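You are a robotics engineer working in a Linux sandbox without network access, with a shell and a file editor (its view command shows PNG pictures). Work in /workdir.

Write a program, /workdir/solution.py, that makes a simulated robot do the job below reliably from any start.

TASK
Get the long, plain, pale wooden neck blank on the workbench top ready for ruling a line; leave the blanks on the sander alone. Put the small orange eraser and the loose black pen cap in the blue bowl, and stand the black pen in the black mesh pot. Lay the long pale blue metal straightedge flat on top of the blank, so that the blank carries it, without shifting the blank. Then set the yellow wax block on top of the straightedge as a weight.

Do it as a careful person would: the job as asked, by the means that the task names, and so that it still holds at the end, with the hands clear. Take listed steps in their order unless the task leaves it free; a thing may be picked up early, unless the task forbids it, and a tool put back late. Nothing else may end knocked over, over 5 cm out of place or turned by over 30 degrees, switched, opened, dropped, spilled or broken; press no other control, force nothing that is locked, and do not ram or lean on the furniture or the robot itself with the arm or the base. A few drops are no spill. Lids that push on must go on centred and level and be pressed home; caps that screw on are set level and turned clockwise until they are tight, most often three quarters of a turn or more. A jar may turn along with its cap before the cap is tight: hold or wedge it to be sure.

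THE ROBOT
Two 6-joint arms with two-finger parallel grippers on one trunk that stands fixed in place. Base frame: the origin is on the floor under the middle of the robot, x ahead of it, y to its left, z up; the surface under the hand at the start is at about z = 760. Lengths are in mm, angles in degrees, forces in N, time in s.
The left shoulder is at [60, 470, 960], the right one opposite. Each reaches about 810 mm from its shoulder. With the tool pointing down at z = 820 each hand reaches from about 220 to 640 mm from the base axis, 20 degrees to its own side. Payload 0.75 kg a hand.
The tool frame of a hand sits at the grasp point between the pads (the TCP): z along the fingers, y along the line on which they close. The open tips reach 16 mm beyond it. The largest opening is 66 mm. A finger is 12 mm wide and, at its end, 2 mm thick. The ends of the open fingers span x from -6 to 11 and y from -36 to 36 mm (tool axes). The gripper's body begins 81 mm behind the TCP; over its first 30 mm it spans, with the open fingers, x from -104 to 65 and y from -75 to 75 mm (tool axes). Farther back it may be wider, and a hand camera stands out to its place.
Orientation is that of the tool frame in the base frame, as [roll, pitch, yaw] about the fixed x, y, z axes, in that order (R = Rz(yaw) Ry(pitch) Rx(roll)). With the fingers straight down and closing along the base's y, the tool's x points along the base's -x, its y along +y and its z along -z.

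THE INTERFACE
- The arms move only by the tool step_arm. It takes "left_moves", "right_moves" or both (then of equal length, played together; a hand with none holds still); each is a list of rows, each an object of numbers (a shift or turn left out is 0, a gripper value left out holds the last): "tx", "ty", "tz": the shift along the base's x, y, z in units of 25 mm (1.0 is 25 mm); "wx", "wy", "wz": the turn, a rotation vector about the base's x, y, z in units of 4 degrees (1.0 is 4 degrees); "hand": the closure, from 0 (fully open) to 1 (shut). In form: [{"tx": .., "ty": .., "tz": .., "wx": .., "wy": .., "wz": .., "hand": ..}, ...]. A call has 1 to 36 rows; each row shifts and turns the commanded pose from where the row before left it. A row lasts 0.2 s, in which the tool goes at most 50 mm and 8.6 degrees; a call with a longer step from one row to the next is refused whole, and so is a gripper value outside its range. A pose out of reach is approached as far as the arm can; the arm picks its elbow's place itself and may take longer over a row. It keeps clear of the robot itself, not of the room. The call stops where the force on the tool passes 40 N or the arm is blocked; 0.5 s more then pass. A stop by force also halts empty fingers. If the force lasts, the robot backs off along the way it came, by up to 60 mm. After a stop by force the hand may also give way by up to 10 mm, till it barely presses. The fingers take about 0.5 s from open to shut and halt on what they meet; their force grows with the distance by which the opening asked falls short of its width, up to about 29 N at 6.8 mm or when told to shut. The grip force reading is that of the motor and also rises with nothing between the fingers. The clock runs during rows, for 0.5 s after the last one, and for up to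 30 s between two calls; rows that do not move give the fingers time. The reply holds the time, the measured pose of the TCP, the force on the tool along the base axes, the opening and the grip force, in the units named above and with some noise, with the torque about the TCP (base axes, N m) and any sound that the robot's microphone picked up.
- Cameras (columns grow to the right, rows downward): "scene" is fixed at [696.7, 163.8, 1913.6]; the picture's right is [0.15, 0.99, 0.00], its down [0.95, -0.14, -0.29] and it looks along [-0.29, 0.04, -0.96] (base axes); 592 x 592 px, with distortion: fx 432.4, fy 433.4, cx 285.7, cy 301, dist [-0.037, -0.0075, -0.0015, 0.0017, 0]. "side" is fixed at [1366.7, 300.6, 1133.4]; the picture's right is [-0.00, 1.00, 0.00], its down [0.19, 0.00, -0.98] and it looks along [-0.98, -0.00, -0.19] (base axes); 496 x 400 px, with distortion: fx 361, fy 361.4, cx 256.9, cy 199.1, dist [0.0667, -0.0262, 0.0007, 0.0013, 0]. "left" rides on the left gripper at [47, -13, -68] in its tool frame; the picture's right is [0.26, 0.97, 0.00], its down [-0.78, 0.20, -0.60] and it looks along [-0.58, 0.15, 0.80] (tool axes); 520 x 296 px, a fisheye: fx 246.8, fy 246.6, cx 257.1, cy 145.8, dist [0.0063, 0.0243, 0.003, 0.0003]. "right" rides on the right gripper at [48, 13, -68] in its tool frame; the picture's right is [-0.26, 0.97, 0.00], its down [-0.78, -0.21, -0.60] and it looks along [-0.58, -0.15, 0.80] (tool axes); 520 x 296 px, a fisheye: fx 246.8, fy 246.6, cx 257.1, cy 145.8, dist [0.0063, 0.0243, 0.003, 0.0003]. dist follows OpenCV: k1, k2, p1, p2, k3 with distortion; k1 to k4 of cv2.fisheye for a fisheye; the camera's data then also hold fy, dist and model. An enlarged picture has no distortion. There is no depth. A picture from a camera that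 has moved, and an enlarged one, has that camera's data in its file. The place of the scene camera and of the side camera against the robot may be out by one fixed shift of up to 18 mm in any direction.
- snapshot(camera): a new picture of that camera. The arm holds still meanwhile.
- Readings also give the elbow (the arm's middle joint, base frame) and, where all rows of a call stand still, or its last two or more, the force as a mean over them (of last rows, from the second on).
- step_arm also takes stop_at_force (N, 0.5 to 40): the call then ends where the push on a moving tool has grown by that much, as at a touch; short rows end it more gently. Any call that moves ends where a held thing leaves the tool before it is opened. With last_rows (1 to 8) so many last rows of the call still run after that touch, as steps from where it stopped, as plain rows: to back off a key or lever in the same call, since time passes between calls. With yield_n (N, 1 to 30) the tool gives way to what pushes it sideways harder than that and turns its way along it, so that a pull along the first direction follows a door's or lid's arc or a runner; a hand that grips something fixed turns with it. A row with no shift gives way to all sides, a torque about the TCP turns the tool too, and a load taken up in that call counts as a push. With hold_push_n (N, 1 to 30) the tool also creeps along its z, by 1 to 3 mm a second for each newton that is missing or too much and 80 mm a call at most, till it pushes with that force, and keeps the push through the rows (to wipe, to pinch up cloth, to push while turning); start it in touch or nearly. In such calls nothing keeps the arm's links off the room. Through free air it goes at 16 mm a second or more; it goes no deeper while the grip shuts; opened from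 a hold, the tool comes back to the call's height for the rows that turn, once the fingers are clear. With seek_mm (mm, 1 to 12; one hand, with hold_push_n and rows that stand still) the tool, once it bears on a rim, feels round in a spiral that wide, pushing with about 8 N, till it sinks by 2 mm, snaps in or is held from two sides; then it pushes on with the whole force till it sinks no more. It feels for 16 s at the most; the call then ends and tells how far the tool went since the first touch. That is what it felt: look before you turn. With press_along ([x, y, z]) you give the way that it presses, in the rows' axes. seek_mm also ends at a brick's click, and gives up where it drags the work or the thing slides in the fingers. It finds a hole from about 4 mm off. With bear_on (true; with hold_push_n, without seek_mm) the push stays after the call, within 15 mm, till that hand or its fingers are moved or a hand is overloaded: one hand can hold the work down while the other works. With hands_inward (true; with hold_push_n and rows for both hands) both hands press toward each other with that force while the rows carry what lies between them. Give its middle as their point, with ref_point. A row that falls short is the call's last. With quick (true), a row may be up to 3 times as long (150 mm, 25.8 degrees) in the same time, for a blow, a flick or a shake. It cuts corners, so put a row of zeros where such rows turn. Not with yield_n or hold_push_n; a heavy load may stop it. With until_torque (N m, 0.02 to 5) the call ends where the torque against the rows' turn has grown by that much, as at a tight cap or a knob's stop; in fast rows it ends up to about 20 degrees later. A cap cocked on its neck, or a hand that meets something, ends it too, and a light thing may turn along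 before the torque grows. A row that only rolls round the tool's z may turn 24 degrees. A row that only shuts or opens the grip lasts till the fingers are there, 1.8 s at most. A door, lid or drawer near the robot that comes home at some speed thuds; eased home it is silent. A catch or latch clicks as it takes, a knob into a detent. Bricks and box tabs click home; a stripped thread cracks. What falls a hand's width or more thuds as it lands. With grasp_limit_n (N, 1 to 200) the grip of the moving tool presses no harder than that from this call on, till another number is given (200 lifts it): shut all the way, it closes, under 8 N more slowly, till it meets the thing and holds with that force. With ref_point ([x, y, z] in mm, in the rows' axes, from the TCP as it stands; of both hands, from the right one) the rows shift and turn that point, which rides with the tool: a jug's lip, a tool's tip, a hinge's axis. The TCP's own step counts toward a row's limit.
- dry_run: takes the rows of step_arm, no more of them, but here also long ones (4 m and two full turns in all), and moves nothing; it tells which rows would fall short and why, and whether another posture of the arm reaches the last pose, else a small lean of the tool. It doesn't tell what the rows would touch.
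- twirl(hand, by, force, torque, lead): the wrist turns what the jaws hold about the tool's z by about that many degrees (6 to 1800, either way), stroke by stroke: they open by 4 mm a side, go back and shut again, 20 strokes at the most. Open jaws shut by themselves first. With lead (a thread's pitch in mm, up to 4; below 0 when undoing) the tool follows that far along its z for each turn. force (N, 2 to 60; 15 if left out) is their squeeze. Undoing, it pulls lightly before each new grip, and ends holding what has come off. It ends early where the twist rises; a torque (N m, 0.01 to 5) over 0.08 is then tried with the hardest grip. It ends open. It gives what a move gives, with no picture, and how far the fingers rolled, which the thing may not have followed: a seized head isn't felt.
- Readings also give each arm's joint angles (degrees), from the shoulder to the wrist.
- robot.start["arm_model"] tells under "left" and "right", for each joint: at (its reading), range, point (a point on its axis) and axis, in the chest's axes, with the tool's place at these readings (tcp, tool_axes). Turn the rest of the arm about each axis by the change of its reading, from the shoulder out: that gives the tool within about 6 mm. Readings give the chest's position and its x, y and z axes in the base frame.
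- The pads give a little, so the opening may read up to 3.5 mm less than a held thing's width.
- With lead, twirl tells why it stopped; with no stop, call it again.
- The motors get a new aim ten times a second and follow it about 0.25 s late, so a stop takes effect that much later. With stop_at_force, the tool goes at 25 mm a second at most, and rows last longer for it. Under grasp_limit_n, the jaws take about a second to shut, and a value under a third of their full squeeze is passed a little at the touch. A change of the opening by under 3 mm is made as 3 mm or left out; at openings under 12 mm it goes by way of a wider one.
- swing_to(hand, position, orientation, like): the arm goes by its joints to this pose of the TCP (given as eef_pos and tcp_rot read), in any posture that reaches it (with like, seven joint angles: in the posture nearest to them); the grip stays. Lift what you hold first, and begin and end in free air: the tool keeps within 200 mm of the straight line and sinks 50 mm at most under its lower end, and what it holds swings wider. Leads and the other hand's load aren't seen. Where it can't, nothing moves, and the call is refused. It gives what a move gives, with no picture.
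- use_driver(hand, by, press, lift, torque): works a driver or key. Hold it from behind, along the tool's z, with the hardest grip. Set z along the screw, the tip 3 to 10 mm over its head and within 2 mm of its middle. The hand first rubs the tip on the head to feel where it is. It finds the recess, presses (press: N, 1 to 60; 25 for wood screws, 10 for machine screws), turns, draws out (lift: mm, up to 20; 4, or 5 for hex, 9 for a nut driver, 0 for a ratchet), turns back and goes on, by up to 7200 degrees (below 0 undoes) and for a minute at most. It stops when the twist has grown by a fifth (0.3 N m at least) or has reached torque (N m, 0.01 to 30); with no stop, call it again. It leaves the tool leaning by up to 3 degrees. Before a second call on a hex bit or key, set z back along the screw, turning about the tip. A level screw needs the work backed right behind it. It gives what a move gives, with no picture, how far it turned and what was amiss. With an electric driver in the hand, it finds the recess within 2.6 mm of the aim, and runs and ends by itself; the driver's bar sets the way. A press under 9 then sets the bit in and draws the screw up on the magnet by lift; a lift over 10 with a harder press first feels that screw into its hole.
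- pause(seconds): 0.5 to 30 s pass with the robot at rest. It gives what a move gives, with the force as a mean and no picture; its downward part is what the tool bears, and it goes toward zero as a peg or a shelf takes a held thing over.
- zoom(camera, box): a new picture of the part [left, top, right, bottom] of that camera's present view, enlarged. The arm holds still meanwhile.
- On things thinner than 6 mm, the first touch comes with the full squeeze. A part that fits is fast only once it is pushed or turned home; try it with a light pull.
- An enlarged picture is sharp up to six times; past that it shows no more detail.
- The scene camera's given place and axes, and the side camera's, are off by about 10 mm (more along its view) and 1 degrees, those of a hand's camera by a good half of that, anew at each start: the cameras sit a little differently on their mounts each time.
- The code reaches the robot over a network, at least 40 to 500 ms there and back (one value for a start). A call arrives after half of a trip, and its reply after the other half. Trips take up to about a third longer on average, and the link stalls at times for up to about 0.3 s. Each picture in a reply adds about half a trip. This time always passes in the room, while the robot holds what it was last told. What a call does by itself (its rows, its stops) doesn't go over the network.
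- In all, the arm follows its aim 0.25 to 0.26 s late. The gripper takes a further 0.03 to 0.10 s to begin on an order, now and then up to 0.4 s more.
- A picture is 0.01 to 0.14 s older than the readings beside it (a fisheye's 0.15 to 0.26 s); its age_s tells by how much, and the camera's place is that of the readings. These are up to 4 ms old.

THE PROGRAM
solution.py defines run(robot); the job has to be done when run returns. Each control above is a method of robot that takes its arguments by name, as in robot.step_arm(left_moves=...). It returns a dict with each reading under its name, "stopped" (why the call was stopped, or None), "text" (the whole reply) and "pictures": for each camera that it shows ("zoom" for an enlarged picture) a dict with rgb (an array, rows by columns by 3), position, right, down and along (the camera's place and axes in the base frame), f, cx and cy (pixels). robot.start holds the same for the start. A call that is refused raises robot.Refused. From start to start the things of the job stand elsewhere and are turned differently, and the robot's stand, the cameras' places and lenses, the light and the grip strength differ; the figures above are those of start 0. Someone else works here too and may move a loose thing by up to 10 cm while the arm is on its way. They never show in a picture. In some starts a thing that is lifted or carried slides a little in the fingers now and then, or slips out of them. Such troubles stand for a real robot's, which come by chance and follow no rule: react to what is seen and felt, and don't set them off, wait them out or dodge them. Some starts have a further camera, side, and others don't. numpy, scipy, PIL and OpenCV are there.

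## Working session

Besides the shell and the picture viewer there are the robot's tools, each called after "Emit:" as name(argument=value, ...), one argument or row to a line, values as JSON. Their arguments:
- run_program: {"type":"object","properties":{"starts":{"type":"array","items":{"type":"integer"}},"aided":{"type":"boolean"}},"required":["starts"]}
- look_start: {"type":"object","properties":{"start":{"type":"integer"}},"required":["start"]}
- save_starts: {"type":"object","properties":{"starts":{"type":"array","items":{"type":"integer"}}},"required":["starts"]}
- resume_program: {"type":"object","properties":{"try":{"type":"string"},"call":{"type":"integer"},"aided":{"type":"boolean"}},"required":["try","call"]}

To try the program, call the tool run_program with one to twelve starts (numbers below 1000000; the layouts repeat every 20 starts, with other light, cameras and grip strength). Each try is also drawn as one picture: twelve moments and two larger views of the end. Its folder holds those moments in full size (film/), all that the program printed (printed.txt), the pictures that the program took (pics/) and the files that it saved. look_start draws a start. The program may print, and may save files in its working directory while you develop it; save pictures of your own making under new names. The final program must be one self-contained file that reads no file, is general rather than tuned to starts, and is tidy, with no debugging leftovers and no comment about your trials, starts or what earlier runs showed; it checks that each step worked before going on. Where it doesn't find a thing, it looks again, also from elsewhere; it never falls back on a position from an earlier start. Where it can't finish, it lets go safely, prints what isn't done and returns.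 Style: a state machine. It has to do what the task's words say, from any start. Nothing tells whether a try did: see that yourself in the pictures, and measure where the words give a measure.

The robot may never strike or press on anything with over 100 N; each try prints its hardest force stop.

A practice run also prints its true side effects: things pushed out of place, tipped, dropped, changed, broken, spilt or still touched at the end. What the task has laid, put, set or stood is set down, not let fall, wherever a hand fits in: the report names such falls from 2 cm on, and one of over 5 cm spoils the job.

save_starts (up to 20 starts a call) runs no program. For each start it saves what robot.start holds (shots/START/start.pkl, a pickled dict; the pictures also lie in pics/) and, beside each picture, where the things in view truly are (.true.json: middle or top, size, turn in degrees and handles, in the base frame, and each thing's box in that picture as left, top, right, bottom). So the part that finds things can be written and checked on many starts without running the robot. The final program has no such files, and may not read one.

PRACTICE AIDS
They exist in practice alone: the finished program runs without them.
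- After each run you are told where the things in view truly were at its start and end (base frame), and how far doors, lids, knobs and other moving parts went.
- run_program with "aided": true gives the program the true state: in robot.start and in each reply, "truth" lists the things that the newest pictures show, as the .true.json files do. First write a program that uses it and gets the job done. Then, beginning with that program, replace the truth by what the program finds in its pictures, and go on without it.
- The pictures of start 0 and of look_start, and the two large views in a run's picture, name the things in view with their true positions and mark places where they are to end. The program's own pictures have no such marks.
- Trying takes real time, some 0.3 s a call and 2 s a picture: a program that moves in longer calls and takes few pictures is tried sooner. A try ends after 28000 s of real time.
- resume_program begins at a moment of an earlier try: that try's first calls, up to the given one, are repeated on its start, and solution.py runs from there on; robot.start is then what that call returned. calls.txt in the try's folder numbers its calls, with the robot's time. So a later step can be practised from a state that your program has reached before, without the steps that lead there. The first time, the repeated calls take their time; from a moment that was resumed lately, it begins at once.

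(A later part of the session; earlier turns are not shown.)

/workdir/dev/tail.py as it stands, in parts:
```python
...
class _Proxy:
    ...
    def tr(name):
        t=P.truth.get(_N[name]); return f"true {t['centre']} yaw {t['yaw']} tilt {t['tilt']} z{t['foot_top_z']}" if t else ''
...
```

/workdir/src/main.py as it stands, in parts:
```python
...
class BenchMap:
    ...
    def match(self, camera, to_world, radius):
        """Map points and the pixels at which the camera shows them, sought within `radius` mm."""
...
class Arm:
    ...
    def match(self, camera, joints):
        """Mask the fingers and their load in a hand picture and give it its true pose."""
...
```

Emit:
run_program(
  starts=[22,23,24,25,26,28,30,31],
  aided=true,
)

```text
start 22: the program ran to its end; ended at 720 s after 376 calls; force stops 0; side effects: none; picture: runs/011_start22/film.png
truly, at the start (base frame, mm): eraser middle [348.0, 261.0, 788.0], turned 0.0 degrees; parts bowl middle [518.0, 227.0, 785.0], turned 69.0 degrees; pen cap middle [344.0, 8.0, 787.0], turned -87.0 degrees; ballpoint pen middle [338.0, 130.0, 786.0], turned 1.0 degrees; pen pot middle [523.0, 66.0, 809.0], turned 162.0 degrees; straightedge middle [278.0, 450.0, 771.0], turned -90.0 degrees; long neck blank middle [350.0, 380.0, 771.0], turned -90.0 degrees; wax block middle [471.0, 359.0, 771.0], turned -46.0 degrees; belt tension lever middle [447.0, -163.0, 997.0], turned to 0.0 degrees (shut 0.0, open 60.0); idler roller middle [217.0, -223.0, 995.0], slid to 0.0 (shut 0.0, open 6.0); shaped neck middle [441.0, -239.0, 1085.0], turned -4.0 degrees; rough neck blank middle [441.0, -242.0, 1045.0], turned -4.0 degrees; motor pulley middle [446.0, -159.0, 853.0], turned to -0.0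 degrees (shut 0.0, open 360.0); sander cord middle [283.0, -99.0, 754.0]; sander switch middle [300.0, -241.0, 796.0], turned to -0.0 degrees (shut 0.0, open 50.0); sander plug middle [250.0, -80.0, 685.0], turned -90.0 degrees
truly, at the end (base frame, mm): eraser middle [531.0, 240.0, 770.0], turned -32.0 degrees; parts bowl middle [521.0, 226.0, 785.0], turned 71.0 degrees; pen cap middle [521.0, 209.0, 769.0], turned -114.0 degrees; ballpoint pen middle [525.0, 72.0, 821.0], turned -111.0 degrees; pen pot middle [523.0, 66.0, 809.0], turned 162.0 degrees; straightedge middle [353.0, 451.0, 793.0], turned -89.0 degrees; long neck blank middle [351.0, 379.0, 771.0], turned -90.0 degrees; wax block middle [358.0, 413.0, 815.0], turned -89.0 degrees; idler roller middle [217.0, -223.0, 995.0], slid to 0.0 (shut 0.0, open 6.0); shaped neck middle [441.0, -239.0, 1085.0], turned -4.0 degrees; belt tension lever middle [447.0, -163.0, 997.0], turned to 0.0 degrees (shut 0.0, open 60.0); rough neck blank middle [441.0, -242.0, 1045.0], turned -4.0 degrees; sander cord middle [283.0, -99.0, 754.0]; sander switch middle [300.0, -241.0, 796.0], turned to -0.0 degrees (shut 0.0, open 50.0); motor pulley middle [446.0, -159.0, 853.0], turned to -0.0 degrees (shut 0.0, open 360.0)
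truly, parts that move: belt tension lever turns from 0 (shut) to 60 (open) degrees: 0 at the start, 0 to 0 on the way, 0 at the end; idler roller slides from 0 (shut) to 6 (open) mm: 0 at the start, 0 to 0 on the way, 0 at the end; motor pulley turns from 0 (shut) to 360 (open) degrees: -0 at the start, -0 to -0 on the way, -0 at the end; sander switch turns from 0 (shut) to 50 (open) degrees: -0 at the start, -0 to -0 on the way, -0 at the end; bar clamp screw turns from -1800 (shut) to 1710 (open) degrees: 0 at the start, 0 to 0 on the way, 0 at the end; bar clamp pad slides from -20 (shut) to 19 (open) mm: 0 at the start, 0 to 0 on the way, 0 at the end; sanding disc turns from 0 (shut) to 360 (open) degrees: -0 at the start, -0 to -0 on the way, -0 at the end
GRASP: the hand met something 22 mm above where it was going
All steps are done.

start 23: the program ran to its end; ended at 392 s after 190 calls; force stops 0; side effects: none; picture: runs/011_start23/film.png
truly, at the start (base frame, mm): eraser middle [398.0, 211.0, 788.0], turned 0.0 degrees; parts bowl middle [501.0, 267.0, 785.0], turned -93.0 degrees; pen cap middle [394.0, -42.0, 787.0], turned -87.0 degrees; ballpoint pen middle [388.0, 80.0, 786.0], turned 1.0 degrees; pen pot middle [544.0, 22.0, 809.0], turned 6.0 degrees; straightedge middle [328.0, 400.0, 771.0], turned -90.0 degrees; long neck blank middle [400.0, 330.0, 771.0], turned -90.0 degrees; wax block middle [509.0, 425.0, 771.0], turned 65.0 degrees; idler roller middle [266.0, -273.0, 995.0], slid to 0.0 (shut 0.0, open 6.0); belt tension lever middle [497.0, -213.0, 997.0], turned to 0.0 degrees (shut 0.0, open 60.0); sander cord middle [333.0, -149.0, 754.0]; shaped neck middle [491.0, -289.0, 1085.0], turned -4.0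 degrees; motor pulley middle [496.0, -209.0, 853.0], turned to -0.0 degrees (shut 0.0, open 360.0); rough neck blank middle [491.0, -292.0, 1045.0], turned -4.0 degrees; tracking knob middle [281.0, -357.0, 995.0], turned to -0.0 degrees (shut -270.0, open 270.0); sander plug middle [300.0, -130.0, 685.0], turned -90.0 degrees
truly, at the end (base frame, mm): eraser middle [498.0, 255.0, 770.0], turned -21.0 degrees; parts bowl middle [500.0, 267.0, 785.0], turned -93.0 degrees; pen cap middle [517.0, 277.0, 769.0], turned -119.0 degrees; ballpoint pen middle [544.0, 17.0, 834.0], turned -178.0 degrees; pen pot middle [544.0, 22.0, 809.0], turned 6.0 degrees; straightedge middle [402.0, 401.0, 793.0], turned -90.0 degrees; long neck blank middle [400.0, 330.0, 771.0], turned -90.0 degrees; wax block middle [406.0, 369.0, 815.0], turned 90.0 degrees; idler roller middle [266.0, -273.0, 995.0], slid to 0.0 (shut 0.0, open 6.0); tracking knob middle [281.0, -357.0, 995.0], turned to -0.0 degrees (shut -270.0, open 270.0); shaped neck middle [491.0, -289.0, 1085.0], turned -4.0 degrees; belt tension lever middle [497.0, -213.0, 997.0], turned to 0.0 degrees (shut 0.0, open 60.0); rough neck blank middle [491.0, -292.0, 1045.0], turned -4.0 degrees; sander cord middle [333.0, -149.0, 754.0]
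truly, parts that move: idler roller slides from 0 (shut) to 6 (open) mm: 0 at the start, 0 to 0 on the way, 0 at the end; belt tension lever turns from 0 (shut) to 60 (open) degrees: 0 at the start, 0 to 0 on the way, 0 at the end; motor pulley turns from 0 (shut) to 360 (open) degrees: -0 at the start, -0 to -0 on the way, -0 at the end; tracking knob turns from -270 (shut) to 270 (open) degrees: -0 at the start, -0 to -0 on the way, -0 at the end; bar clamp pad slides from -20 (shut) to 19 (open) mm: 0 at the start, 0 to 0 on the way, 0 at the end; bar clamp screw turns from -1800 (shut) to 1710 (open) degrees: 0 at the start, 0 to 0 on the way, 0 at the end; bar clamp jaw slides from -29 (shut) to 133 (open) mm: 0 at the start, 0 to 0 on the way, 0 at the end; sander switch turns from 0 (shut) to 50 (open) degrees: -0 at the start, -0 to -0 on the way, -0 at the end
All steps are done.

start 24: the program ran to its end; ended at 439 s after 213 calls; force stops 0; side effects: none; picture: runs/011_start24/film.png
truly, at the start (base frame, mm): eraser middle [348.0, 261.0, 788.0], turned 0.0 degrees; parts bowl middle [551.0, 219.0, 785.0], turned 90.0 degrees; pen cap middle [344.0, 8.0, 787.0], turned -87.0 degrees; ballpoint pen middle [338.0, 130.0, 786.0], turned 1.0 degrees; pen pot middle [500.0, 62.0, 809.0], turned -77.0 degrees; straightedge middle [278.0, 450.0, 771.0], turned -90.0 degrees; long neck blank middle [350.0, 380.0, 771.0], turned -90.0 degrees; wax block middle [447.0, 324.0, 771.0], turned -13.0 degrees; disc table middle [582.0, -380.0, 976.0], turned to 0.0 degrees (shut 0.0, open 45.0); rough neck blank middle [441.0, -242.0, 1045.0], turned -4.0 degrees; tracking knob middle [231.0, -307.0, 995.0], turned to -0.0 degrees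 (shut -270.0, open 270.0); shaped neck middle [441.0, -239.0, 1085.0], turned -4.0 degrees; sanding disc middle [590.0, -257.0, 995.0], turned to -0.0 degrees (shut 0.0, open 360.0); idler roller middle [217.0, -223.0, 995.0], slid to 0.0 (shut 0.0, open 6.0); belt tension lever middle [447.0, -163.0, 997.0], turned to 0.0 degrees (shut 0.0, open 60.0); table lock knob middle [666.0, -354.0, 905.0], turned to -0.0 degrees (shut 0.0, open 90.0)
truly, at the end (base frame, mm): eraser middle [556.0, 206.0, 770.0], turned 23.0 degrees; parts bowl middle [552.0, 219.0, 785.0], turned 90.0 degrees; pen cap middle [564.0, 236.0, 769.0], turned -92.0 degrees; ballpoint pen middle [497.0, 69.0, 821.0], turned 112.0 degrees; pen pot middle [500.0, 62.0, 809.0], turned -77.0 degrees; straightedge middle [351.0, 451.0, 793.0], turned -90.0 degrees; long neck blank middle [350.0, 380.0, 771.0], turned -90.0 degrees; wax block middle [351.0, 417.0, 815.0], turned -90.0 degrees; disc table middle [582.0, -380.0, 976.0], turned to 0.0 degrees (shut 0.0, open 45.0); rough neck blank middle [441.0, -242.0, 1045.0], turned -4.0 degrees; tracking knob middle [231.0, -307.0, 995.0], turned to -0.0 degrees (shut -270.0, open 270.0); shaped neck middle [441.0, -239.0, 1085.0], turned -4.0 degrees; sanding disc middle [590.0, -257.0, 995.0], turned to -0.0 degrees (shut 0.0, open 360.0); idler roller middle [217.0, -223.0, 995.0], slid to 0.0 (shut 0.0, open 6.0); belt tension lever middle [447.0, -163.0, 997.0], turned to 0.0 degrees (shut 0.0, open 60.0); table lock knob middle [666.0, -354.0, 905.0], turned to -0.0 degrees (shut 0.0, open 90.0)
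truly, parts that move: disc table turns from 0 (shut) to 45 (open) degrees: 0 at the start, 0 to 0 on the way, 0 at the end; tracking knob turns from -270 (shut) to 270 (open) degrees: -0 at the start, -0 to -0 on the way, -0 at the end; sanding disc turns from 0 (shut) to 360 (open) degrees: -0 at the start, -0 to -0 on the way, -0 at the end; idler roller slides from 0 (shut) to 6 (open) mm: 0 at the start, 0 to 0 on the way, 0 at the end; belt tension lever turns from 0 (shut) to 60 (open) degrees: 0 at the start, 0 to 0 on the way, 0 at the end; table lock knob turns from 0 (shut) to 90 (open) degrees: -0 at the start, -0 to -0 on the way, -0 at the end; bar clamp screw turns from -1800 (shut) to 1710 (open) degrees: 0 at the start, 0 to 0 on the way, 0 at the end; motor pulley turns from 0 (shut) to 360 (open) degrees: -0 at the start, -0 to -0 on the way, -0 at the end
CHECK: the eraser is not seen where it was set down
All steps are done.

start 25: the program ran to its end; ended at 575 s after 263 calls; force stops 0; side effects: none; picture: runs/011_start25/film.png
truly, at the start (base frame, mm): eraser middle [398.0, 211.0, 788.0], turned 0.0 degrees; parts bowl middle [582.0, 160.0, 785.0], turned -143.0 degrees; pen cap middle [394.0, -42.0, 787.0], turned -87.0 degrees; ballpoint pen middle [388.0, 80.0, 786.0], turned 1.0 degrees; pen pot middle [535.0, -26.0, 809.0], turned -127.0 degrees; straightedge middle [328.0, 400.0, 771.0], turned -90.0 degrees; long neck blank middle [400.0, 330.0, 771.0], turned -90.0 degrees; wax block middle [552.0, 311.0, 771.0], turned -124.0 degrees; tracking knob middle [281.0, -357.0, 995.0], turned to -0.0 degrees (shut -270.0, open 270.0); shaped neck middle [491.0, -289.0, 1085.0], turned -4.0 degrees;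 rough neck blank middle [491.0, -292.0, 1045.0], turned -4.0 degrees; idler roller middle [267.0, -273.0, 995.0], slid to 0.0 (shut 0.0, open 6.0); disc table middle [632.0, -430.0, 976.0], turned to 0.0 degrees (shut 0.0, open 45.0); belt tension lever middle [497.0, -213.0, 997.0], turned to 0.0 degrees (shut 0.0, open 60.0); sanding disc middle [640.0, -307.0, 995.0], turned to -0.0 degrees (shut 0.0, open 360.0); sander switch middle [350.0, -291.0, 796.0], turned to -0.0 degrees (shut 0.0, open 50.0)
truly, at the end (base frame, mm): eraser middle [592.0, 171.0, 770.0], turned -51.0 degrees; parts bowl middle [582.0, 158.0, 785.0], turned -142.0 degrees; pen cap middle [590.0, 138.0, 777.0], turned 141.0 degrees; ballpoint pen middle [539.0, -29.0, 834.0], turned -46.0 degrees; pen pot middle [535.0, -26.0, 809.0], turned -127.0 degrees; straightedge middle [404.0, 402.0, 793.0], turned -90.0 degrees; long neck blank middle [400.0, 330.0, 771.0], turned -90.0 degrees; wax block middle [402.0, 368.0, 815.0], turned 90.0 degrees; tracking knob middle [281.0, -357.0, 995.0], turned to -0.0 degrees (shut -270.0, open 270.0); shaped neck middle [491.0, -289.0, 1085.0], turned -4.0 degrees; rough neck blank middle [491.0, -292.0, 1045.0], turned -4.0 degrees; idler roller middle [267.0, -273.0, 995.0], slid to 0.0 (shut 0.0, open 6.0); disc table middle [632.0, -430.0, 976.0], turned to 0.0 degrees (shut 0.0, open 45.0); belt tension lever middle [497.0, -213.0, 997.0], turned to 0.0 degrees (shut 0.0, open 60.0); sanding disc middle [640.0, -307.0, 995.0], turned to -0.0 degrees (shut 0.0, open 360.0); sander switch middle [350.0, -291.0, 796.0], turned to -0.0 degrees (shut 0.0, open 50.0)
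truly, parts that move: tracking knob turns from -270 (shut) to 270 (open) degrees: -0 at the start, -0 to -0 on the way, -0 at the end; idler roller slides from 0 (shut) to 6 (open) mm: 0 at the start, 0 to 0 on the way, 0 at the end; disc table turns from 0 (shut) to 45 (open) degrees: 0 at the start, 0 to 0 on the way, 0 at the end; belt tension lever turns from 0 (shut) to 60 (open) degrees: 0 at the start, 0 to 0 on the way, 0 at the end; sanding disc turns from 0 (shut) to 360 (open) degrees: -0 at the start, -0 to -0 on the way, -0 at the end; sander switch turns from 0 (shut) to 50 (open) degrees: -0 at the start, -0 to -0 on the way, -0 at the end; motor pulley turns from 0 (shut) to 360 (open) degrees: -0 at the start, -0 to -0 on the way, -0 at the end; bar clamp screw turns from -1800 (shut) to 1710 (open) degrees: 0 at the start, 0 to 0 on the way, 0 at the end
GRASP: the fingers shut to 0 mm, which is not the width of the pen
GRASP: a move was stopped: stopped in row 2 (left hand): the held thing left the tool; the commanded pose is now the measured one
GRASP: the fingers shut to 0 mm, which is not the width of the pen
GRASP: the fingers shut to 0 mm, which is not the width of the pen
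All steps are done.

start 26: the program ran to its end; ended at 513 s after 249 calls; force stops 0; side effects: none; picture: runs/011_start26/film.png
truly, at the start (base frame, mm): eraser middle [398.0, 211.0, 788.0], turned 0.0 degrees; parts bowl middle [527.0, 193.0, 785.0], turned 67.0 degrees; pen cap middle [394.0, -42.0, 787.0], turned -87.0 degrees; ballpoint pen middle [388.0, 80.0, 786.0], turned 1.0 degrees; pen pot middle [558.0, -44.0, 809.0], turned 175.0 degrees; straightedge middle [328.0, 400.0, 771.0], turned -90.0 degrees; long neck blank middle [400.0, 330.0, 771.0], turned -90.0 degrees; wax block middle [538.0, 374.0, 771.0], turned -118.0 degrees; tracking knob middle [281.0, -357.0, 995.0], turned to -0.0 degrees (shut -270.0, open 270.0); shaped neck middle [491.0, -289.0, 1085.0], turned -4.0 degrees; rough neck blank middle [491.0, -292.0, 1045.0], turned -4.0 degrees; idler roller middle [267.0, -273.0, 995.0], slid to 0.0 (shut 0.0, open 6.0); disc table middle [632.0, -430.0, 976.0], turned to 0.0 degrees (shut 0.0, open 45.0); belt tension lever middle [497.0, -213.0, 997.0], turned to 0.0 degrees (shut 0.0, open 60.0); sanding disc middle [640.0, -307.0, 995.0], turned to -0.0 degrees (shut 0.0, open 360.0); sander switch middle [350.0, -291.0, 796.0], turned to -0.0 degrees (shut 0.0, open 50.0)
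truly, at the end (base frame, mm): eraser middle [531.0, 178.0, 770.0], turned -31.0 degrees; parts bowl middle [535.0, 190.0, 785.0], turned 65.0 degrees; pen cap middle [552.0, 195.0, 770.0], turned -120.0 degrees; ballpoint pen middle [570.0, -26.0, 831.0], turned -180.0 degrees; pen pot middle [558.0, -44.0, 809.0], turned 175.0 degrees; straightedge middle [399.0, 401.0, 793.0], turned -90.0 degrees; long neck blank middle [400.0, 330.0, 771.0], turned -90.0 degrees; wax block middle [400.0, 364.0, 815.0], turned 90.0 degrees; tracking knob middle [281.0, -357.0, 995.0], turned to -0.0 degrees (shut -270.0, open 270.0); shaped neck middle [491.0, -289.0, 1085.0], turned -4.0 degrees; rough neck blank middle [491.0, -292.0, 1045.0], turned -4.0 degrees; idler roller middle [267.0, -273.0, 995.0], slid to 0.0 (shut 0.0, open 6.0); disc table middle [632.0, -430.0, 976.0], turned to 0.0 degrees (shut 0.0, open 45.0); belt tension lever middle [497.0, -213.0, 997.0], turned to 0.0 degrees (shut 0.0, open 60.0); sanding disc middle [640.0, -307.0, 995.0], turned to -0.0 degrees (shut 0.0, open 360.0); sander switch middle [350.0, -291.0, 796.0], turned to -0.0 degrees (shut 0.0, open 50.0)
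truly, parts that move: tracking knob turns from -270 (shut) to 270 (open) degrees: -0 at the start, -0 to -0 on the way, -0 at the end; idler roller slides from 0 (shut) to 6 (open) mm: 0 at the start, 0 to 0 on the way, 0 at the end; disc table turns from 0 (shut) to 45 (open) degrees: 0 at the start, 0 to 0 on the way, 0 at the end; belt tension lever turns from 0 (shut) to 60 (open) degrees: 0 at the start, 0 to 0 on the way, 0 at the end; sanding disc turns from 0 (shut) to 360 (open) degrees: -0 at the start, -0 to -0 on the way, -0 at the end; sander switch turns from 0 (shut) to 50 (open) degrees: -0 at the start, -0 to -0 on the way, -0 at the end; motor pulley turns from 0 (shut) to 360 (open) degrees: -0 at the start, -0 to -0 on the way, -0 at the end
GRASP: a move was stopped: stopped in row 5 (left hand): the held thing left the tool; the commanded pose is now the measured one
GRASP: a move was stopped: stopped in row 5 (left hand): the held thing left the tool; the commanded pose is now the measured one
GRASP: the fingers shut to 0 mm, which is not the width of the straightedge
All steps are done.

start 28: the program ran to its end; ended at 439 s after 205 calls; force stops 0; side effects: none; picture: runs/011_start28/film.png
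truly, at the start (base frame, mm): eraser middle [398.0, 211.0, 788.0], turned 0.0 degrees; parts bowl middle [573.0, 149.0, 785.0], turned 149.0 degrees; pen cap middle [394.0, -42.0, 787.0], turned -87.0 degrees; ballpoint pen middle [388.0, 80.0, 786.0], turned 1.0 degrees; pen pot middle [493.0, -7.0, 809.0], turned -88.0 degrees; straightedge middle [328.0, 400.0, 771.0], turned -90.0 degrees; long neck blank middle [400.0, 330.0, 771.0], turned -90.0 degrees; wax block middle [510.0, 283.0, 771.0], turned 31.0 degrees; tracking knob middle [281.0, -357.0, 995.0], turned to -0.0 degrees (shut -270.0, open 270.0); shaped neck middle [491.0, -289.0, 1085.0], turned -4.0 degrees; rough neck blank middle [491.0, -292.0, 1045.0], turned -4.0 degrees; idler roller middle [267.0, -273.0, 995.0], slid to 0.0 (shut 0.0, open 6.0); disc table middle [632.0, -430.0, 976.0], turned to 0.0 degrees (shut 0.0, open 45.0); belt tension lever middle [497.0, -213.0, 997.0], turned to 0.0 degrees (shut 0.0, open 60.0); sanding disc middle [640.0, -307.0, 995.0], turned to -0.0 degrees (shut 0.0, open 360.0); sander switch middle [350.0, -291.0, 796.0], turned to -0.0 degrees (shut 0.0, open 50.0)
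truly, at the end (base frame, mm): eraser middle [569.0, 136.0, 770.0], turned -14.0 degrees; parts bowl middle [574.0, 149.0, 785.0], turned 149.0 degrees; pen cap middle [589.0, 150.0, 779.0], turned -45.0 degrees; ballpoint pen middle [496.0, -5.0, 834.0], turned 176.0 degrees; pen pot middle [493.0, -7.0, 809.0], turned -88.0 degrees; straightedge middle [399.0, 400.0, 793.0], turned -90.0 degrees; long neck blank middle [400.0, 330.0, 771.0], turned -90.0 degrees; wax block middle [397.0, 366.0, 815.0], turned -90.0 degrees; tracking knob middle [281.0, -357.0, 995.0], turned to -0.0 degrees (shut -270.0, open 270.0); shaped neck middle [491.0, -289.0, 1085.0], turned -4.0 degrees; rough neck blank middle [491.0, -292.0, 1045.0], turned -4.0 degrees; idler roller middle [267.0, -273.0, 995.0], slid to 0.0 (shut 0.0, open 6.0); disc table middle [632.0, -430.0, 976.0], turned to 0.0 degrees (shut 0.0, open 45.0); belt tension lever middle [497.0, -213.0, 997.0], turned to 0.0 degrees (shut 0.0, open 60.0); sanding disc middle [640.0, -307.0, 995.0], turned to -0.0 degrees (shut 0.0, open 360.0); sander switch middle [350.0, -291.0, 796.0], turned to -0.0 degrees (shut 0.0, open 50.0)
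truly, parts that move: tracking knob turns from -270 (shut) to 270 (open) degrees: -0 at the start, -0 to -0 on the way, -0 at the end; idler roller slides from 0 (shut) to 6 (open) mm: 0 at the start, 0 to 0 on the way, 0 at the end; disc table turns from 0 (shut) to 45 (open) degrees: 0 at the start, 0 to 0 on the way, 0 at the end; belt tension lever turns from 0 (shut) to 60 (open) degrees: 0 at the start, 0 to 0 on the way, 0 at the end; sanding disc turns from 0 (shut) to 360 (open) degrees: -0 at the start, -0 to -0 on the way, -0 at the end; sander switch turns from 0 (shut) to 50 (open) degrees: -0 at the start, -0 to -0 on the way, -0 at the end; motor pulley turns from 0 (shut) to 360 (open) degrees: -0 at the start, -0 to -0 on the way, -0 at the end
CARRY: a move was stopped: stopped in row 12 (left hand): the held thing left the tool; the commanded pose is now the measured one
All steps are done.

start 30: the program ran to its end; ended at 564 s after 264 calls; force stops 7, the hardest at 46 N; side effects: none; picture: runs/011_start30/film.png
truly, at the start (base frame, mm): eraser middle [348.0, 261.0, 788.0], turned 0.0 degrees; parts bowl middle [488.0, 244.0, 785.0], turned 142.0 degrees; pen cap middle [344.0, 8.0, 787.0], turned -87.0 degrees; ballpoint pen middle [338.0, 130.0, 786.0], turned 1.0 degrees; pen pot middle [509.0, 69.0, 809.0], turned -123.0 degrees; straightedge middle [278.0, 450.0, 771.0], turned -90.0 degrees; long neck blank middle [350.0, 380.0, 771.0], turned -90.0 degrees; wax block middle [513.0, 449.0, 771.0], turned 90.0 degrees; disc table middle [582.0, -380.0, 976.0], turned to 0.0 degrees (shut 0.0, open 45.0); rough neck blank middle [441.0, -242.0, 1045.0], turned -4.0 degrees; shaped neck middle [441.0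, -239.0, 1085.0], turned -4.0 degrees; sanding disc middle [590.0, -257.0, 995.0], turned to -0.0 degrees (shut 0.0, open 360.0); idler roller middle [217.0, -223.0, 995.0], slid to 0.0 (shut 0.0, open 6.0); belt tension lever middle [447.0, -163.0, 997.0], turned to 0.0 degrees (shut 0.0, open 60.0); table lock knob middle [666.0, -354.0, 905.0], turned to -0.0 degrees (shut 0.0, open 90.0); sander switch middle [300.0, -241.0, 796.0], turned to -0.0 degrees (shut 0.0, open 50.0)
truly, at the end (base frame, mm): eraser middle [485.0, 228.0, 770.0], turned -22.0 degrees; parts bowl middle [489.0, 244.0, 785.0], turned 141.0 degrees; pen cap middle [507.0, 251.0, 769.0], turned -121.0 degrees; ballpoint pen middle [505.0, 66.0, 821.0], turned 81.0 degrees; pen pot middle [509.0, 69.0, 809.0], turned -122.0 degrees; straightedge middle [299.0, 449.0, 771.0], turned -91.0 degrees; long neck blank middle [350.0, 380.0, 771.0], turned -90.0 degrees; wax block middle [513.0, 449.0, 771.0], turned 90.0 degrees; disc table middle [582.0, -380.0, 976.0], turned to 0.0 degrees (shut 0.0, open 45.0); rough neck blank middle [441.0, -242.0, 1045.0], turned -4.0 degrees; shaped neck middle [441.0, -239.0, 1085.0], turned -4.0 degrees; sanding disc middle [590.0, -257.0, 995.0], turned to -0.0 degrees (shut 0.0, open 360.0); idler roller middle [217.0, -223.0, 995.0], slid to 0.0 (shut 0.0, open 6.0); belt tension lever middle [447.0, -163.0, 997.0], turned to 0.0 degrees (shut 0.0, open 60.0); table lock knob middle [666.0, -354.0, 905.0], turned to -0.0 degrees (shut 0.0, open 90.0); sander switch middle [300.0, -241.0, 796.0], turned to -0.0 degrees (shut 0.0, open 50.0)
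truly, parts that move: disc table turns from 0 (shut) to 45 (open) degrees: 0 at the start, 0 to 0 on the way, 0 at the end; sanding disc turns from 0 (shut) to 360 (open) degrees: -0 at the start, -0 to -0 on the way, -0 at the end; idler roller slides from 0 (shut) to 6 (open) mm: 0 at the start, 0 to 0 on the way, 0 at the end; belt tension lever turns from 0 (shut) to 60 (open) degrees: 0 at the start, 0 to 0 on the way, 0 at the end; table lock knob turns from 0 (shut) to 90 (open) degrees: -0 at the start, -0 to -0 on the way, -0 at the end; sander switch turns from 0 (shut) to 50 (open) degrees: -0 at the start, -0 to -0 on the way, -0 at the end; motor pulley turns from 0 (shut) to 360 (open) degrees: -0 at the start, -0 to -0 on the way, -0 at the end
CARRY: a move was stopped: stopped in row 8 (left hand): the held thing left the tool; the commanded pose is now the measured one
GRASP: a move was stopped: stopped in row 5 (left hand): the force on the tool passed its limit at 40 N (the readings are from after the stop); the commanded pose is now the measured one
GRASP: a move was stopped: stopped in row 5 (left hand): the force on the tool passed its limit at 42 N (the readings are from after the stop); the commanded pose is now the measured one
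GRASP: a move was stopped: stopped in row 6 (left hand): the force on the tool passed its limit at 40 N (the readings are from after the stop); the commanded pose is now the measured one
GRASP: a move was stopped: stopped in row 6 (left hand): the force on the tool passed its limit at 40 N (the readings are from after the stop); the commanded pose is now the measured one
GRASP: a move was stopped: stopped in row 5 (left hand): the force on the tool passed its limit at 46 N (the readings are from after the stop); the commanded pose is now the measured one
GRASP: a move was stopped: stopped in row 6 (left hand): the force on the tool passed its limit at 41 N (the readings are from after the stop); the commanded pose is now the measured one
GRASP: a move was stopped: stopped in row 5 (left hand): the force on the tool passed its limit at 40 N (the readings are from after the stop); the commanded pose is now the measured one
Not done: lay the straightedge on the blank; set the wax block on the straightedge

start 31: the program ran to its end; ended at 431 s after 203 calls; force stops 0; side effects: none; picture: runs/011_start31/film.png
truly, at the start (base frame, mm): eraser middle [398.0, 211.0, 788.0], turned 0.0 degrees; parts bowl middle [577.0, 182.0, 785.0], turned -179.0 degrees; pen cap middle [394.0, -42.0, 787.0], turned -87.0 degrees; ballpoint pen middle [388.0, 80.0, 786.0], turned 1.0 degrees; pen pot middle [511.0, -96.0, 809.0], turned -160.0 degrees; straightedge middle [328.0, 400.0, 771.0], turned -90.0 degrees; long neck blank middle [400.0, 330.0, 771.0], turned -90.0 degrees; wax block middle [513.0, 337.0, 771.0], turned 141.0 degrees; tracking knob middle [281.0, -357.0, 995.0], turned to -0.0 degrees (shut -270.0, open 270.0); shaped neck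 middle [491.0, -289.0, 1085.0], turned -4.0 degrees; rough neck blank middle [491.0, -292.0, 1045.0], turned -4.0 degrees; idler roller middle [267.0, -273.0, 995.0], slid to 0.0 (shut 0.0, open 6.0); disc table middle [632.0, -430.0, 976.0], turned to 0.0 degrees (shut 0.0, open 45.0); belt tension lever middle [497.0, -213.0, 997.0], turned to 0.0 degrees (shut 0.0, open 60.0); sanding disc middle [640.0, -307.0, 995.0], turned to -0.0 degrees (shut 0.0, open 360.0); sander switch middle [350.0, -291.0, 796.0], turned to -0.0 degrees (shut 0.0, open 50.0)
truly, at the end (base frame, mm): eraser middle [574.0, 170.0, 770.0], turned -4.0 degrees; parts bowl middle [580.0, 183.0, 785.0], turned -178.0 degrees; pen cap middle [596.0, 183.0, 781.0], turned -32.0 degrees; ballpoint pen middle [500.0, -95.0, 834.0], turned 132.0 degrees; pen pot middle [511.0, -96.0, 809.0], turned -160.0 degrees; straightedge middle [398.0, 401.0, 793.0], turned -90.0 degrees; long neck blank middle [400.0, 330.0, 771.0], turned -90.0 degrees; wax block middle [399.0, 366.0, 815.0], turned 90.0 degrees; tracking knob middle [281.0, -357.0, 995.0], turned to -0.0 degrees (shut -270.0, open 270.0); shaped neck middle [491.0, -289.0, 1085.0], turned -4.0 degrees; rough neck blank middle [491.0, -292.0, 1045.0], turned -4.0 degrees; idler roller middle [267.0, -273.0, 995.0], slid to 0.0 (shut 0.0, open 6.0); disc table middle [632.0, -430.0, 976.0], turned to 0.0 degrees (shut 0.0, open 45.0); belt tension lever middle [497.0, -213.0, 997.0], turned to 0.0 degrees (shut 0.0, open 60.0); sanding disc middle [640.0, -307.0, 995.0], turned to -0.0 degrees (shut 0.0, open 360.0); sander switch middle [350.0, -291.0, 796.0], turned to -0.0 degrees (shut 0.0, open 50.0)
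truly, parts that move: tracking knob turns from -270 (shut) to 270 (open) degrees: -0 at the start, -0 to -0 on the way, -0 at the end; idler roller slides from 0 (shut) to 6 (open) mm: 0 at the start, 0 to 0 on the way, 0 at the end; disc table turns from 0 (shut) to 45 (open) degrees: 0 at the start, 0 to 0 on the way, 0 at the end; belt tension lever turns from 0 (shut) to 60 (open) degrees: 0 at the start, 0 to 0 on the way, 0 at the end; sanding disc turns from 0 (shut) to 360 (open) degrees: -0 at the start, -0 to -0 on the way, -0 at the end; sander switch turns from 0 (shut) to 50 (open) degrees: -0 at the start, -0 to -0 on the way, -0 at the end; motor pulley turns from 0 (shut) to 360 (open) degrees: -0 at the start, -0 to -0 on the way, -0 at the end
GRASP: a move was stopped: stopped in row 6 (left hand): the held thing left the tool; the commanded pose is now the measured one
All steps are done.
```

```bash
cd /workdir; cat > dev/tr.sh <<'EOF'
#!/bin/bash
# tr.sh run from to : compact trace between call numbers
awk -v a=$2 -v b=$3 '{ if (match($0,/^  [0-9]+ t/)) n=$1+0; else if (match($0,/call [0-9]+/)) n=substr($0,RSTART+5,RLENGTH-5)+0; if (n>=a && n<=b) print }' /workdir/runs/$1/trace.txt | grep -v '^ place True' | sed -E 's/ +/ /g; s/stopped in row/STOP/; s/; the commanded pose is now the measured one//; s/\. / /g; s/\.\]/]/g; s/\.0([],])/\1/g' | cut -c1-190
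EOF
chmod +x dev/tr.sh; for s in 22 24 25 26 28 30 31; do echo $s; grep -B1 '^!!' runs/011_start$s/trace.txt | grep -o '^  [0-9]* t' | tr '\n' ' '; done; dev/tr.sh 011_start30 160 205
```

```text
22
  77 t   376 t 24
  213 t 25
  104 t   123 t   141 t   159 t   263 t 26
  70 t   90 t   175 t   249 t 28
  162 t   205 t 30
  148 t   164 t   180 t   196 t   212 t   228 t   244 t   260 t   264 t 31
  39 t   203 t GRASP straightedge call 161 t344
 162 t350 8r d [ -0.1 -7.7 -34.8] tip [297.7 449.1 800.2] F [1 2 1] gap 60.0 
 163 t353 7r d [ 1.7 1.2 -18.3] tip [298.1 448.8 782.5] F [-8 -3 3] gap 59.6 
 164 t354 7r d [ 1.2 1.1 -9.4] tip [299.2 448.9 781.9] F [-5 -0 5] gap 59.2 STOP 5 (left hand): the force on the tool passed its limit at 40 N (the readings are from after the stop) 
!! GRASP: a move was stopped: STOP 5 (left hand): the force on the tool passed its limit at 40 N (the readings are from after the stop)
RECOVER straightedge call 164 t354
 166 t358 2r d [0 0 0] tip [298.8 448.8 782.1] F [-2 -1 -0] gap 59.8 
 167 t360 8r d [-0.4 -2.5 65.6] tip [300.2 449.6 844.8] F [ 4 -1 -2] gap 60.0 
SURVEY straightedge call 167 t360
 168 t365 21r d [-206.4 -243.3 289.8] tip [ 102.8 199.7 1134.5] F [ 0 1 -3] gap 60.0 
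 bar straightedge True q1.00 [300 448 782] yaw 89.53 true [299, 449, 771] yaw -91.0 tilt 0 z[760, 782]
 bar neck blank True q0.97 [351 380.5 782 ] yaw 90.19 true [350, 380, 771] yaw -90.0 tilt 0 z[760, 782]
 find bowl scene True q[0.91 0.9 0.9 0.9 ] [490.4 245.2 760 ] yaw 0.00 true [489, 244, 785] yaw 141.0 tilt 0 z[760, 810]
 find pot scene True q[1.03 0.99 0.98 0.97] [506.4 64.4 760 ] yaw 0.00 true [509, 69, 809] yaw -122.0 tilt 0 z[760, 858]
 find wax block scene True q[1.06 1.05 1.05 1.05] [514.3 450.6 760 ] yaw 91.34 true [513, 449, 771] yaw 90.0 tilt 0 z[760, 782]
 find eraser scene True q[0.96 0.96 0.95 0.39] [477.1 234.8 763 ] yaw -21.58 true [485, 228, 770] yaw -22.0 tilt 0 z[764, 776]
 find pen scene False q[0.26] none true [505, 66, 821] yaw 81.0 tilt 144 z[760, 881]
 find pen cap scene True q[0.89 0.88 0.88 0.35] [500.6 256.1 763 ] yaw -32.23 true [507, 251, 769] yaw -121.0 tilt 91 z[761, 778]
CHOOSE straightedge call 172 t365
APPROACH straightedge call 172 t365
 grasp (0, 180, 0, 0) cost 42
 173 t377 21r d [ 203.1 252.5 -304 ] tip [295.4 458.2 831.5] F [ 3 -0 -1] gap 60.0 
 174 t378 2r d [0 0 0] tip [295.4 458.2 831.5] F [ 2 1 -0] gap 60.0 
 bar straightedge True q0.75 [299 449 782] yaw 89.56 true [299, 449, 771] yaw -91.0 tilt 0 z[760, 782]
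 bar neck blank True q0.69 [350.5 381 782 ] yaw 90.26 true [350, 380, 771] yaw -90.0 tilt 0 z[760, 782]
GRASP straightedge call 177 t378
 178 t384 8r d [ 3.4 -7.8 -34.1] tip [298.7 449.5 797.4] F [0 1 0] gap 60.0 
 179 t386 7r d [ 0.4 0.2 -16.9] tip [298.8 448.8 782 ] F [1 0 1] gap 60.0 
 180 t389 7r d [ 0.3 0.6 -9.1] tip [300.5 448.8 781.5] F [ 1 -0 5] gap 59.2 STOP 5 (left hand): the force on the tool passed its limit at 42 N (the readings are from after the stop) 
!! GRASP: a move was stopped: STOP 5 (left hand): the force on the tool passed its limit at 42 N (the readings are from after the stop)
RECOVER straightedge call 180 t389
 182 t392 2r d [0 0 0] tip [299.5 449.1 781.8] F [-4 -0 -1] gap 59.6 
 183 t394 8r d [-0.4 -2.5 65.7] tip [299.8 448.8 846.6] F [-1 0 -4] gap 59.6 
SURVEY straightedge call 183 t394
 184 t399 21r d [-205.9 -242.7 288.1] tip [ 102.7 199.5 1132.1] F [ 1 -3 -1] gap 59.6 
 bar straightedge True q1.00 [300 448.5 782 ] yaw 89.56 true [299, 449, 771] yaw -91.0 tilt 0 z[760, 782]
 bar neck blank True q0.97 [350.8 380 782 ] yaw 90.23 true [350, 380, 771] yaw -90.0 tilt 0 z[760, 782]
 find bowl scene True q[0.9 0.9 0.9 0.9] [490.4 245.8 760 ] yaw 0.00 true [489, 244, 785] yaw 141.0 tilt 0 z[760, 810]
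 find pot scene True q[1.03 0.98 0.98 0.97] [507.4 65.2 760 ] yaw 0.00 true [509, 69, 809] yaw -122.0 tilt 0 z[760, 858]
 find wax block scene True q[1.06 1.05 1.05 1.05] [513.7 450.1 760 ] yaw 91.16 true [513, 449, 771] yaw 90.0 tilt 0 z[760, 782]
 find eraser scene True q[0.96 0.96 0.94 0.36] [477.1 234.8 763 ] yaw -21.58 true [485, 228, 770] yaw -22.0 tilt 0 z[764, 776]
 find pen scene False q[0.26 0.26] none true [505, 66, 821] yaw 81.0 tilt 144 z[760, 881]
 find pen cap scene True q[0.89 0.88 0.35 0 ] [500.1 256.3 763 ] yaw -32.23 true [507, 251, 769] yaw -121.0 tilt 91 z[761, 778]
CHOOSE straightedge call 188 t399
APPROACH straightedge call 188 t399
 grasp (0, 180, 0, 0) cost 42
 189 t411 21r d [ 203.3 253.5 -301.7] tip [296.4 459.4 835.5] F [-9 -0 1] gap 59.6 
 190 t412 2r d [0 0 0] tip [296.8 459.4 835.6] F [-9 0 2] gap 59.6 
 bar straightedge True q0.75 [299.5 449 782 ] yaw 89.56 true [299, 449, 771] yaw -91.0 tilt 0 z[760, 782]
 bar neck blank True q0.68 [351 380.5 782 ] yaw 90.23 true [350, 380, 771] yaw -90.0 tilt 0 z[760, 782]
GRASP straightedge call 193 t412
 194 t418 8r d [ 1.2 -8.6 -36.4] tip [299.4 449.9 797.7] F [ 6 1 -3] gap 59.6 
 195 t420 7r d [ 0.1 -0.1 -17 ] tip [298.9 448.5 783.3] F [-4 2 1] gap 59.6 
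 196 t422 7r d [ 0.7 0.9 -9.8] tip [300.3 448.8 781.1] F [-5 -1 5] gap 58.8 STOP 6 (left hand): the force on the tool passed its limit at 40 N (the readings are from after the stop) 
!! GRASP: a move was stopped: STOP 6 (left hand): the force on the tool passed its limit at 40 N (the readings are from after the stop)
RECOVER straightedge call 196 t422
 198 t425 2r d [0 0 0] tip [300.3 448.8 781.2] F [ 0 -1 1] gap 59.0 
 199 t427 8r d [-0.4 -2.5 65.6] tip [300 447.4 844.1] F [-0 -0 -2] gap 59.6 
SURVEY straightedge call 199 t427
 200 t432 21r d [-205.4 -241.1 290.4] tip [ 103.1 201.8 1132.4] F [ 1 -2 1] gap 59.6 
 bar straightedge True q1.00 [300.5 448 782 ] yaw 89.56 true [299, 449, 771] yaw -91.0 tilt 0 z[760, 782]
 bar neck blank True q0.96 [351.2 379.5 782 ] yaw 90.23 true [350, 380, 771] yaw -90.0 tilt 0 z[760, 782]
 find bowl scene True q[0.9 0.9 0.9 0.9] [490.7 245.4 760 ] yaw 0.00 true [489, 244, 785] yaw 141.0 tilt 0 z[760, 810]
 find pot scene True q[1.04 0.99 0.98 0.97] [506.7 65.3 760 ] yaw 0.00 true [509, 69, 809] yaw -122.0 tilt 0 z[760, 858]
 find wax block scene True q[1.05 1.05 1.05 1.05] [514.2 449.7 760 ] yaw 90.71 true [513, 449, 771] yaw 90.0 tilt 0 z[760, 782]
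 find eraser scene True q[0.96 0.96 0.94 0.36] [477.1 234.8 763 ] yaw -20.76 true [485, 228, 770] yaw -22.0 tilt 0 z[764, 776]
 find pen scene False q[0.26 0.26] none true [505, 66, 821] yaw 81.0 tilt 144 z[760, 881]
 find pen cap scene True q[0.89 0.89 0.36 0.08] [500.5 255.9 763 ] yaw -32.23 true [507, 251, 769] yaw -121.0 tilt 91 z[761, 778]
CHOOSE straightedge call 204 t432
APPROACH straightedge call 204 t432
 grasp (0, 180, 0, 0) cost 42
 205 t443 21r d [ 202.7 250.5 -301.9] tip [297.5 455.6 832.5] F [ 8 -2 0] gap 59.6 
```

```bash
cd /workdir; dev/tr.sh 011_start30 136 154 | grep -v 'find'; echo; dev/tr.sh 011_start26 60 72| grep -v 'find'; dev/tr.sh 011_start26 86 92| grep -v 'find';  echo; dev/tr.sh 011_start26 165 176| grep -v 'find'; echo; dev/tr.sh 011_start28 156 168 | grep -v find
```

```text
 136 t296 2r d [0 0 0] tip [275.9 460.9 834.7] F [ 4 -0 -3] gap 61.0 
 bar straightedge True q0.74 [278.8 452 782 ] yaw 90.15 true [278, 450, 771] yaw -90.0 tilt 0 z[760, 782]
 bar neck blank True q0.80 [350.8 381.5 782 ] yaw 90.23 true [350, 380, 771] yaw -90.0 tilt 0 z[760, 782]
GRASP straightedge call 139 t296
 140 t303 8r d [ 2.2 -8.3 -35.7] tip [278.6 452.7 799.7] F [ 5 2 -0] gap 61.0 
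 141 t305 7r d [ 0.3 0.2 -18 ] tip [278.4 451 782.3] F [-3 -1 0] gap 61.0 
 142 t307 7r d [ 0.5 1.4 -9.2] tip [279.1 452.5 773.2] F [-7 3 0] gap 61.0 
 143 t310 7r d [-0.4 -0.3 -4.7] tip [277.8 451.9 767.5] F [-4 1 -2] gap 61.0 
 144 t312 6r d [ 0 0.1 -1.5] tip [278.8 451.7 767.6] F [-2 -1 0] gap 61.0 
 145 t313 6r d [ 0 0.1 -1.6] tip [278.2 451.9 764.7] F [-2 0 -2] gap 61.0 
 lowered err [-0.52 -0.08 -1.31 0.06 0.15 -0.26]
 146 t315 5r d [0 0 0] tip [278.3 451.9 764.8] F [ 2 1 -0] gap 43.6 
 147 t319 12r d [ 0.2 -1.9 45.7] tip [276.6 452 808 ] F [ 1 0 -9] gap 43.6 held [ 0 -1 9] tilt 0 z[803, 826]
CARRY straightedge call 147 t319
 148 t321 15r d [73.7 1.1 1.9] tip [322.7 451.3 810.5] F [-3 1 -1] gap 0.0 STOP 8 (left hand): the held thing left the tool held [ -0 -24 55] tilt 0 z[760, 782]
!! CARRY: a move was stopped: STOP 8 (left hand): the held thing left the tool
RECOVER straightedge call 148 t321
 150 t324 2r d [0 0 0] tip [322.9 451.3 810.5] F [-1 -0 -0] gap 60.0 
 151 t327 8r d [-0.3 -2 65.5] tip [323.6 449.9 874.3] F [ 4 -1 0] gap 60.0 
SURVEY straightedge call 151 t327
 152 t332 20r d [-229.4 -242.8 260.6] tip [ 100.9 202.9 1132.6] F [-0 1 -4] gap 60.0 
 bar straightedge True q1.00 [300.5 449.5 782 ] yaw 89.53 true [299, 449, 771] yaw -91.0 tilt 0 z[760, 782]
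 bar neck blank True q0.96 [351 381 782] yaw 90.19 true [350, 380, 771] yaw -90.0 tilt 0 z[760, 782]

GRASP pen cap call 61 t124
 62 t129 8r d [ 31.8 -9.4 -31.9] tip [383 -39.6 817.5] F [-10 19 -1] gap 28.1 
 63 t131 8r d [ 2.1 0.5 -15.9] tip [384.9 -36.5 797 ] F [-5 8 -1] gap 28.1 
 64 t133 7r d [ 0 -2.5 -5.7] tip [386.3 -40 791.3] F [ 4 -7 -2] gap 28.1 
 65 t135 7r d [-1.2 0.8 -3.7] tip [385.5 -38.8 789.2] F [-9 16 -1] gap 28.1 
 66 t137 7r d [-0 0 -1.6] tip [385.4 -40.1 789.2] F [-1 -1 0] gap 28.1 
 67 t139 7r d [-0 0 -1.5] tip [385.7 -39.9 789.1] F [-7 14 0] gap 28.1 
 68 t140 1r d [ 0.6 -0.7 4.6] tip [385.4 -40.6 789.6] F [ 2 -4 -0] gap 28.1 
 lowered err [ 0.26 -1.35 1.93 -0.39 0.03 0.11]
 69 t143 5r d [0 0 0] tip [386.3 -40.7 790.3] F [ 3 -6 0] gap 9.0 
 70 t145 9r d [-0.9 1.3 62.4] tip [384.5 -39.8 827.5] F [ 0 -1 0] gap 0.0 STOP 5 (left hand): the held thing left the tool held [ 6 3 58] tilt 91 z[779, 796]
!! GRASP: a move was stopped: STOP 5 (left hand): the held thing left the tool
RECOVER pen cap call 70 t145
 72 t148 2r d [0 0 0] tip [384.5 -39.7 827.5] F [ 0 -2 1] gap 28.1 
 86 t179 7r d [ 2.2 -0.7 -6.8] tip [376.8 -41.9 793.6] F [ 5 -11 1] gap 28.1 
 87 t181 7r d [-1 0.3 -4 ] tip [375.1 -41.2 789.6] F [-2 5 2] gap 28.1 
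 88 t183 7r d [ 0 0 -2] tip [375.8 -42.1 787.9] F [ 6 -13 1] gap 28.1 
 lowered err [ 0.19 -0.62 0.29 -0.01 0.12 0.3 ]
 89 t186 5r d [0 0 0] tip [375.7 -41.8 787.9] F [ 1 -2 0] gap 8.6 
 90 t188 9r d [-0.9 0.2 65 ] tip [374.8 -40.4 828.1] F [ 5 -8 1] gap 0.0 STOP 5 (left hand): the held thing left the tool held [-5 6 61] tilt 91 z[779, 796]
!! GRASP: a move was stopped: STOP 5 (left hand): the held thing left the tool
RECOVER pen cap call 90 t188
 92 t191 2r d [0 0 0] tip [374.7 -40.3 828 ] F [ 0 -1 1] gap 28.1 

 165 t353 6r d [ 8.4 2.5 20.3] tip [326.9 408.9 851.9] F [-1 -0 -4] gap 59.0 
 166 t354 2r d [0 0 0] tip [327.1 408.8 852 ] F [-2 -2 -4] gap 59.0 
 bar straightedge True q0.49 [388.5 327 782 ] yaw 89.70 true [328, 400, 771] yaw -90.0 tilt 0 z[760, 782]
 bar straightedge True q0.60 [326.8 402 804 ] yaw 90.41 true [328, 400, 771] yaw -90.0 tilt 0 z[760, 782]
GRASP straightedge call 169 t354
 170 t360 8r d [ -0.1 -6.5 -33.2] tip [325.5 403.7 818.2] F [-2 2 -0] gap 59.0 
 171 t363 7r d [ 1.2 -1.6 -16.2] tip [326.5 400.3 802.3] F [-0 -1 -2] gap 59.0 
 172 t365 7r d [ 0.3 1.9 -8.2] tip [326 401.5 793.9] F [ 2 -1 -1] gap 59.0 
 173 t367 7r d [ 0.6 0.4 -4 ] tip [326.8 402.6 790.8] F [ 1 -2 0] gap 59.0 
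 174 t369 7r d [-0.1 -0.6 -2.8] tip [326.5 402.9 787.8] F [1 1 1] gap 59.0 
 lowered err [-0.28 0.89 -0.18 0.14 -0.18 0.04]
 175 t371 5r d [0 0 0] tip [326.6 402.7 787.9] F [1 1 0] gap 0.0 
!! GRASP: the fingers shut to 0 mm, which is not the width of the straightedge
RECOVER straightedge call 175 t371

 156 t341 7r d [ 0.9 -0.4 -9.7] tip [502.7 278.6 773.3] F [-9 4 -0] gap 63.7 
 157 t343 7r d [ 0.1 0.6 -4.6] tip [502.4 279 768.3] F [ 5 -2 1] gap 63.7 
 158 t345 7r d [ 0 0 -2.3] tip [501.6 279.5 765.5] F [-6 3 0] gap 63.7 
 lowered err [-1.3 0.37 -0.54 0.14 0.17 0.01]
 159 t348 5r d [0 0 0] tip [501.8 279.5 765.6] F [ 2 -1 -0] gap 44.3 
 160 t350 9r d [ 1.1 -0.8 65.4] tip [503.2 278.1 824 ] F [13 -5 -2] gap 44.3 held [-7 -1 11] tilt 1 z[817, 840]
 161 t352 6r d [-0.5 1 7.1] tip [503.1 279.8 830.6] F [ 3 -2 -4] gap 44.3 held [-7 -0 11] tilt 0 z[824, 847]
CARRY wax block call 161 t352
 162 t355 27r d [-113 79.9 14.6] tip [456.3 320.5 843.1] F [-6 3 -3] gap 13.3 STOP 12 (left hand): the held thing left the tool held [-15 9 88] tilt 0 z[760, 782]
!! CARRY: a move was stopped: STOP 12 (left hand): the held thing left the tool
RECOVER wax block call 162 t355
 164 t358 2r d [0 0 0] tip [456 319.7 843.2] F [ 5 -2 2] gap 65.9 
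 165 t360 8r d [-0 -0.6 64.9] tip [456.9 320.2 902.9] F [ 6 -2 -1] gap 65.9 
SURVEY wax block call 165 t360
 166 t365 21r d [-366 -126.5 231.1] tip [ 103.1 198.4 1144.3] F [-1 2 -3] gap 65.9 
 bar straightedge True q0.92 [392 387.5 782 ] yaw 89.93 true [399, 400, 793] yaw -90.0 tilt 0 z[782, 804]
 bar straightedge True q0.96 [394 396.5 804 ] yaw 89.94 true [399, 400, 793] yaw -90.0 tilt 0 z[782, 804]
```

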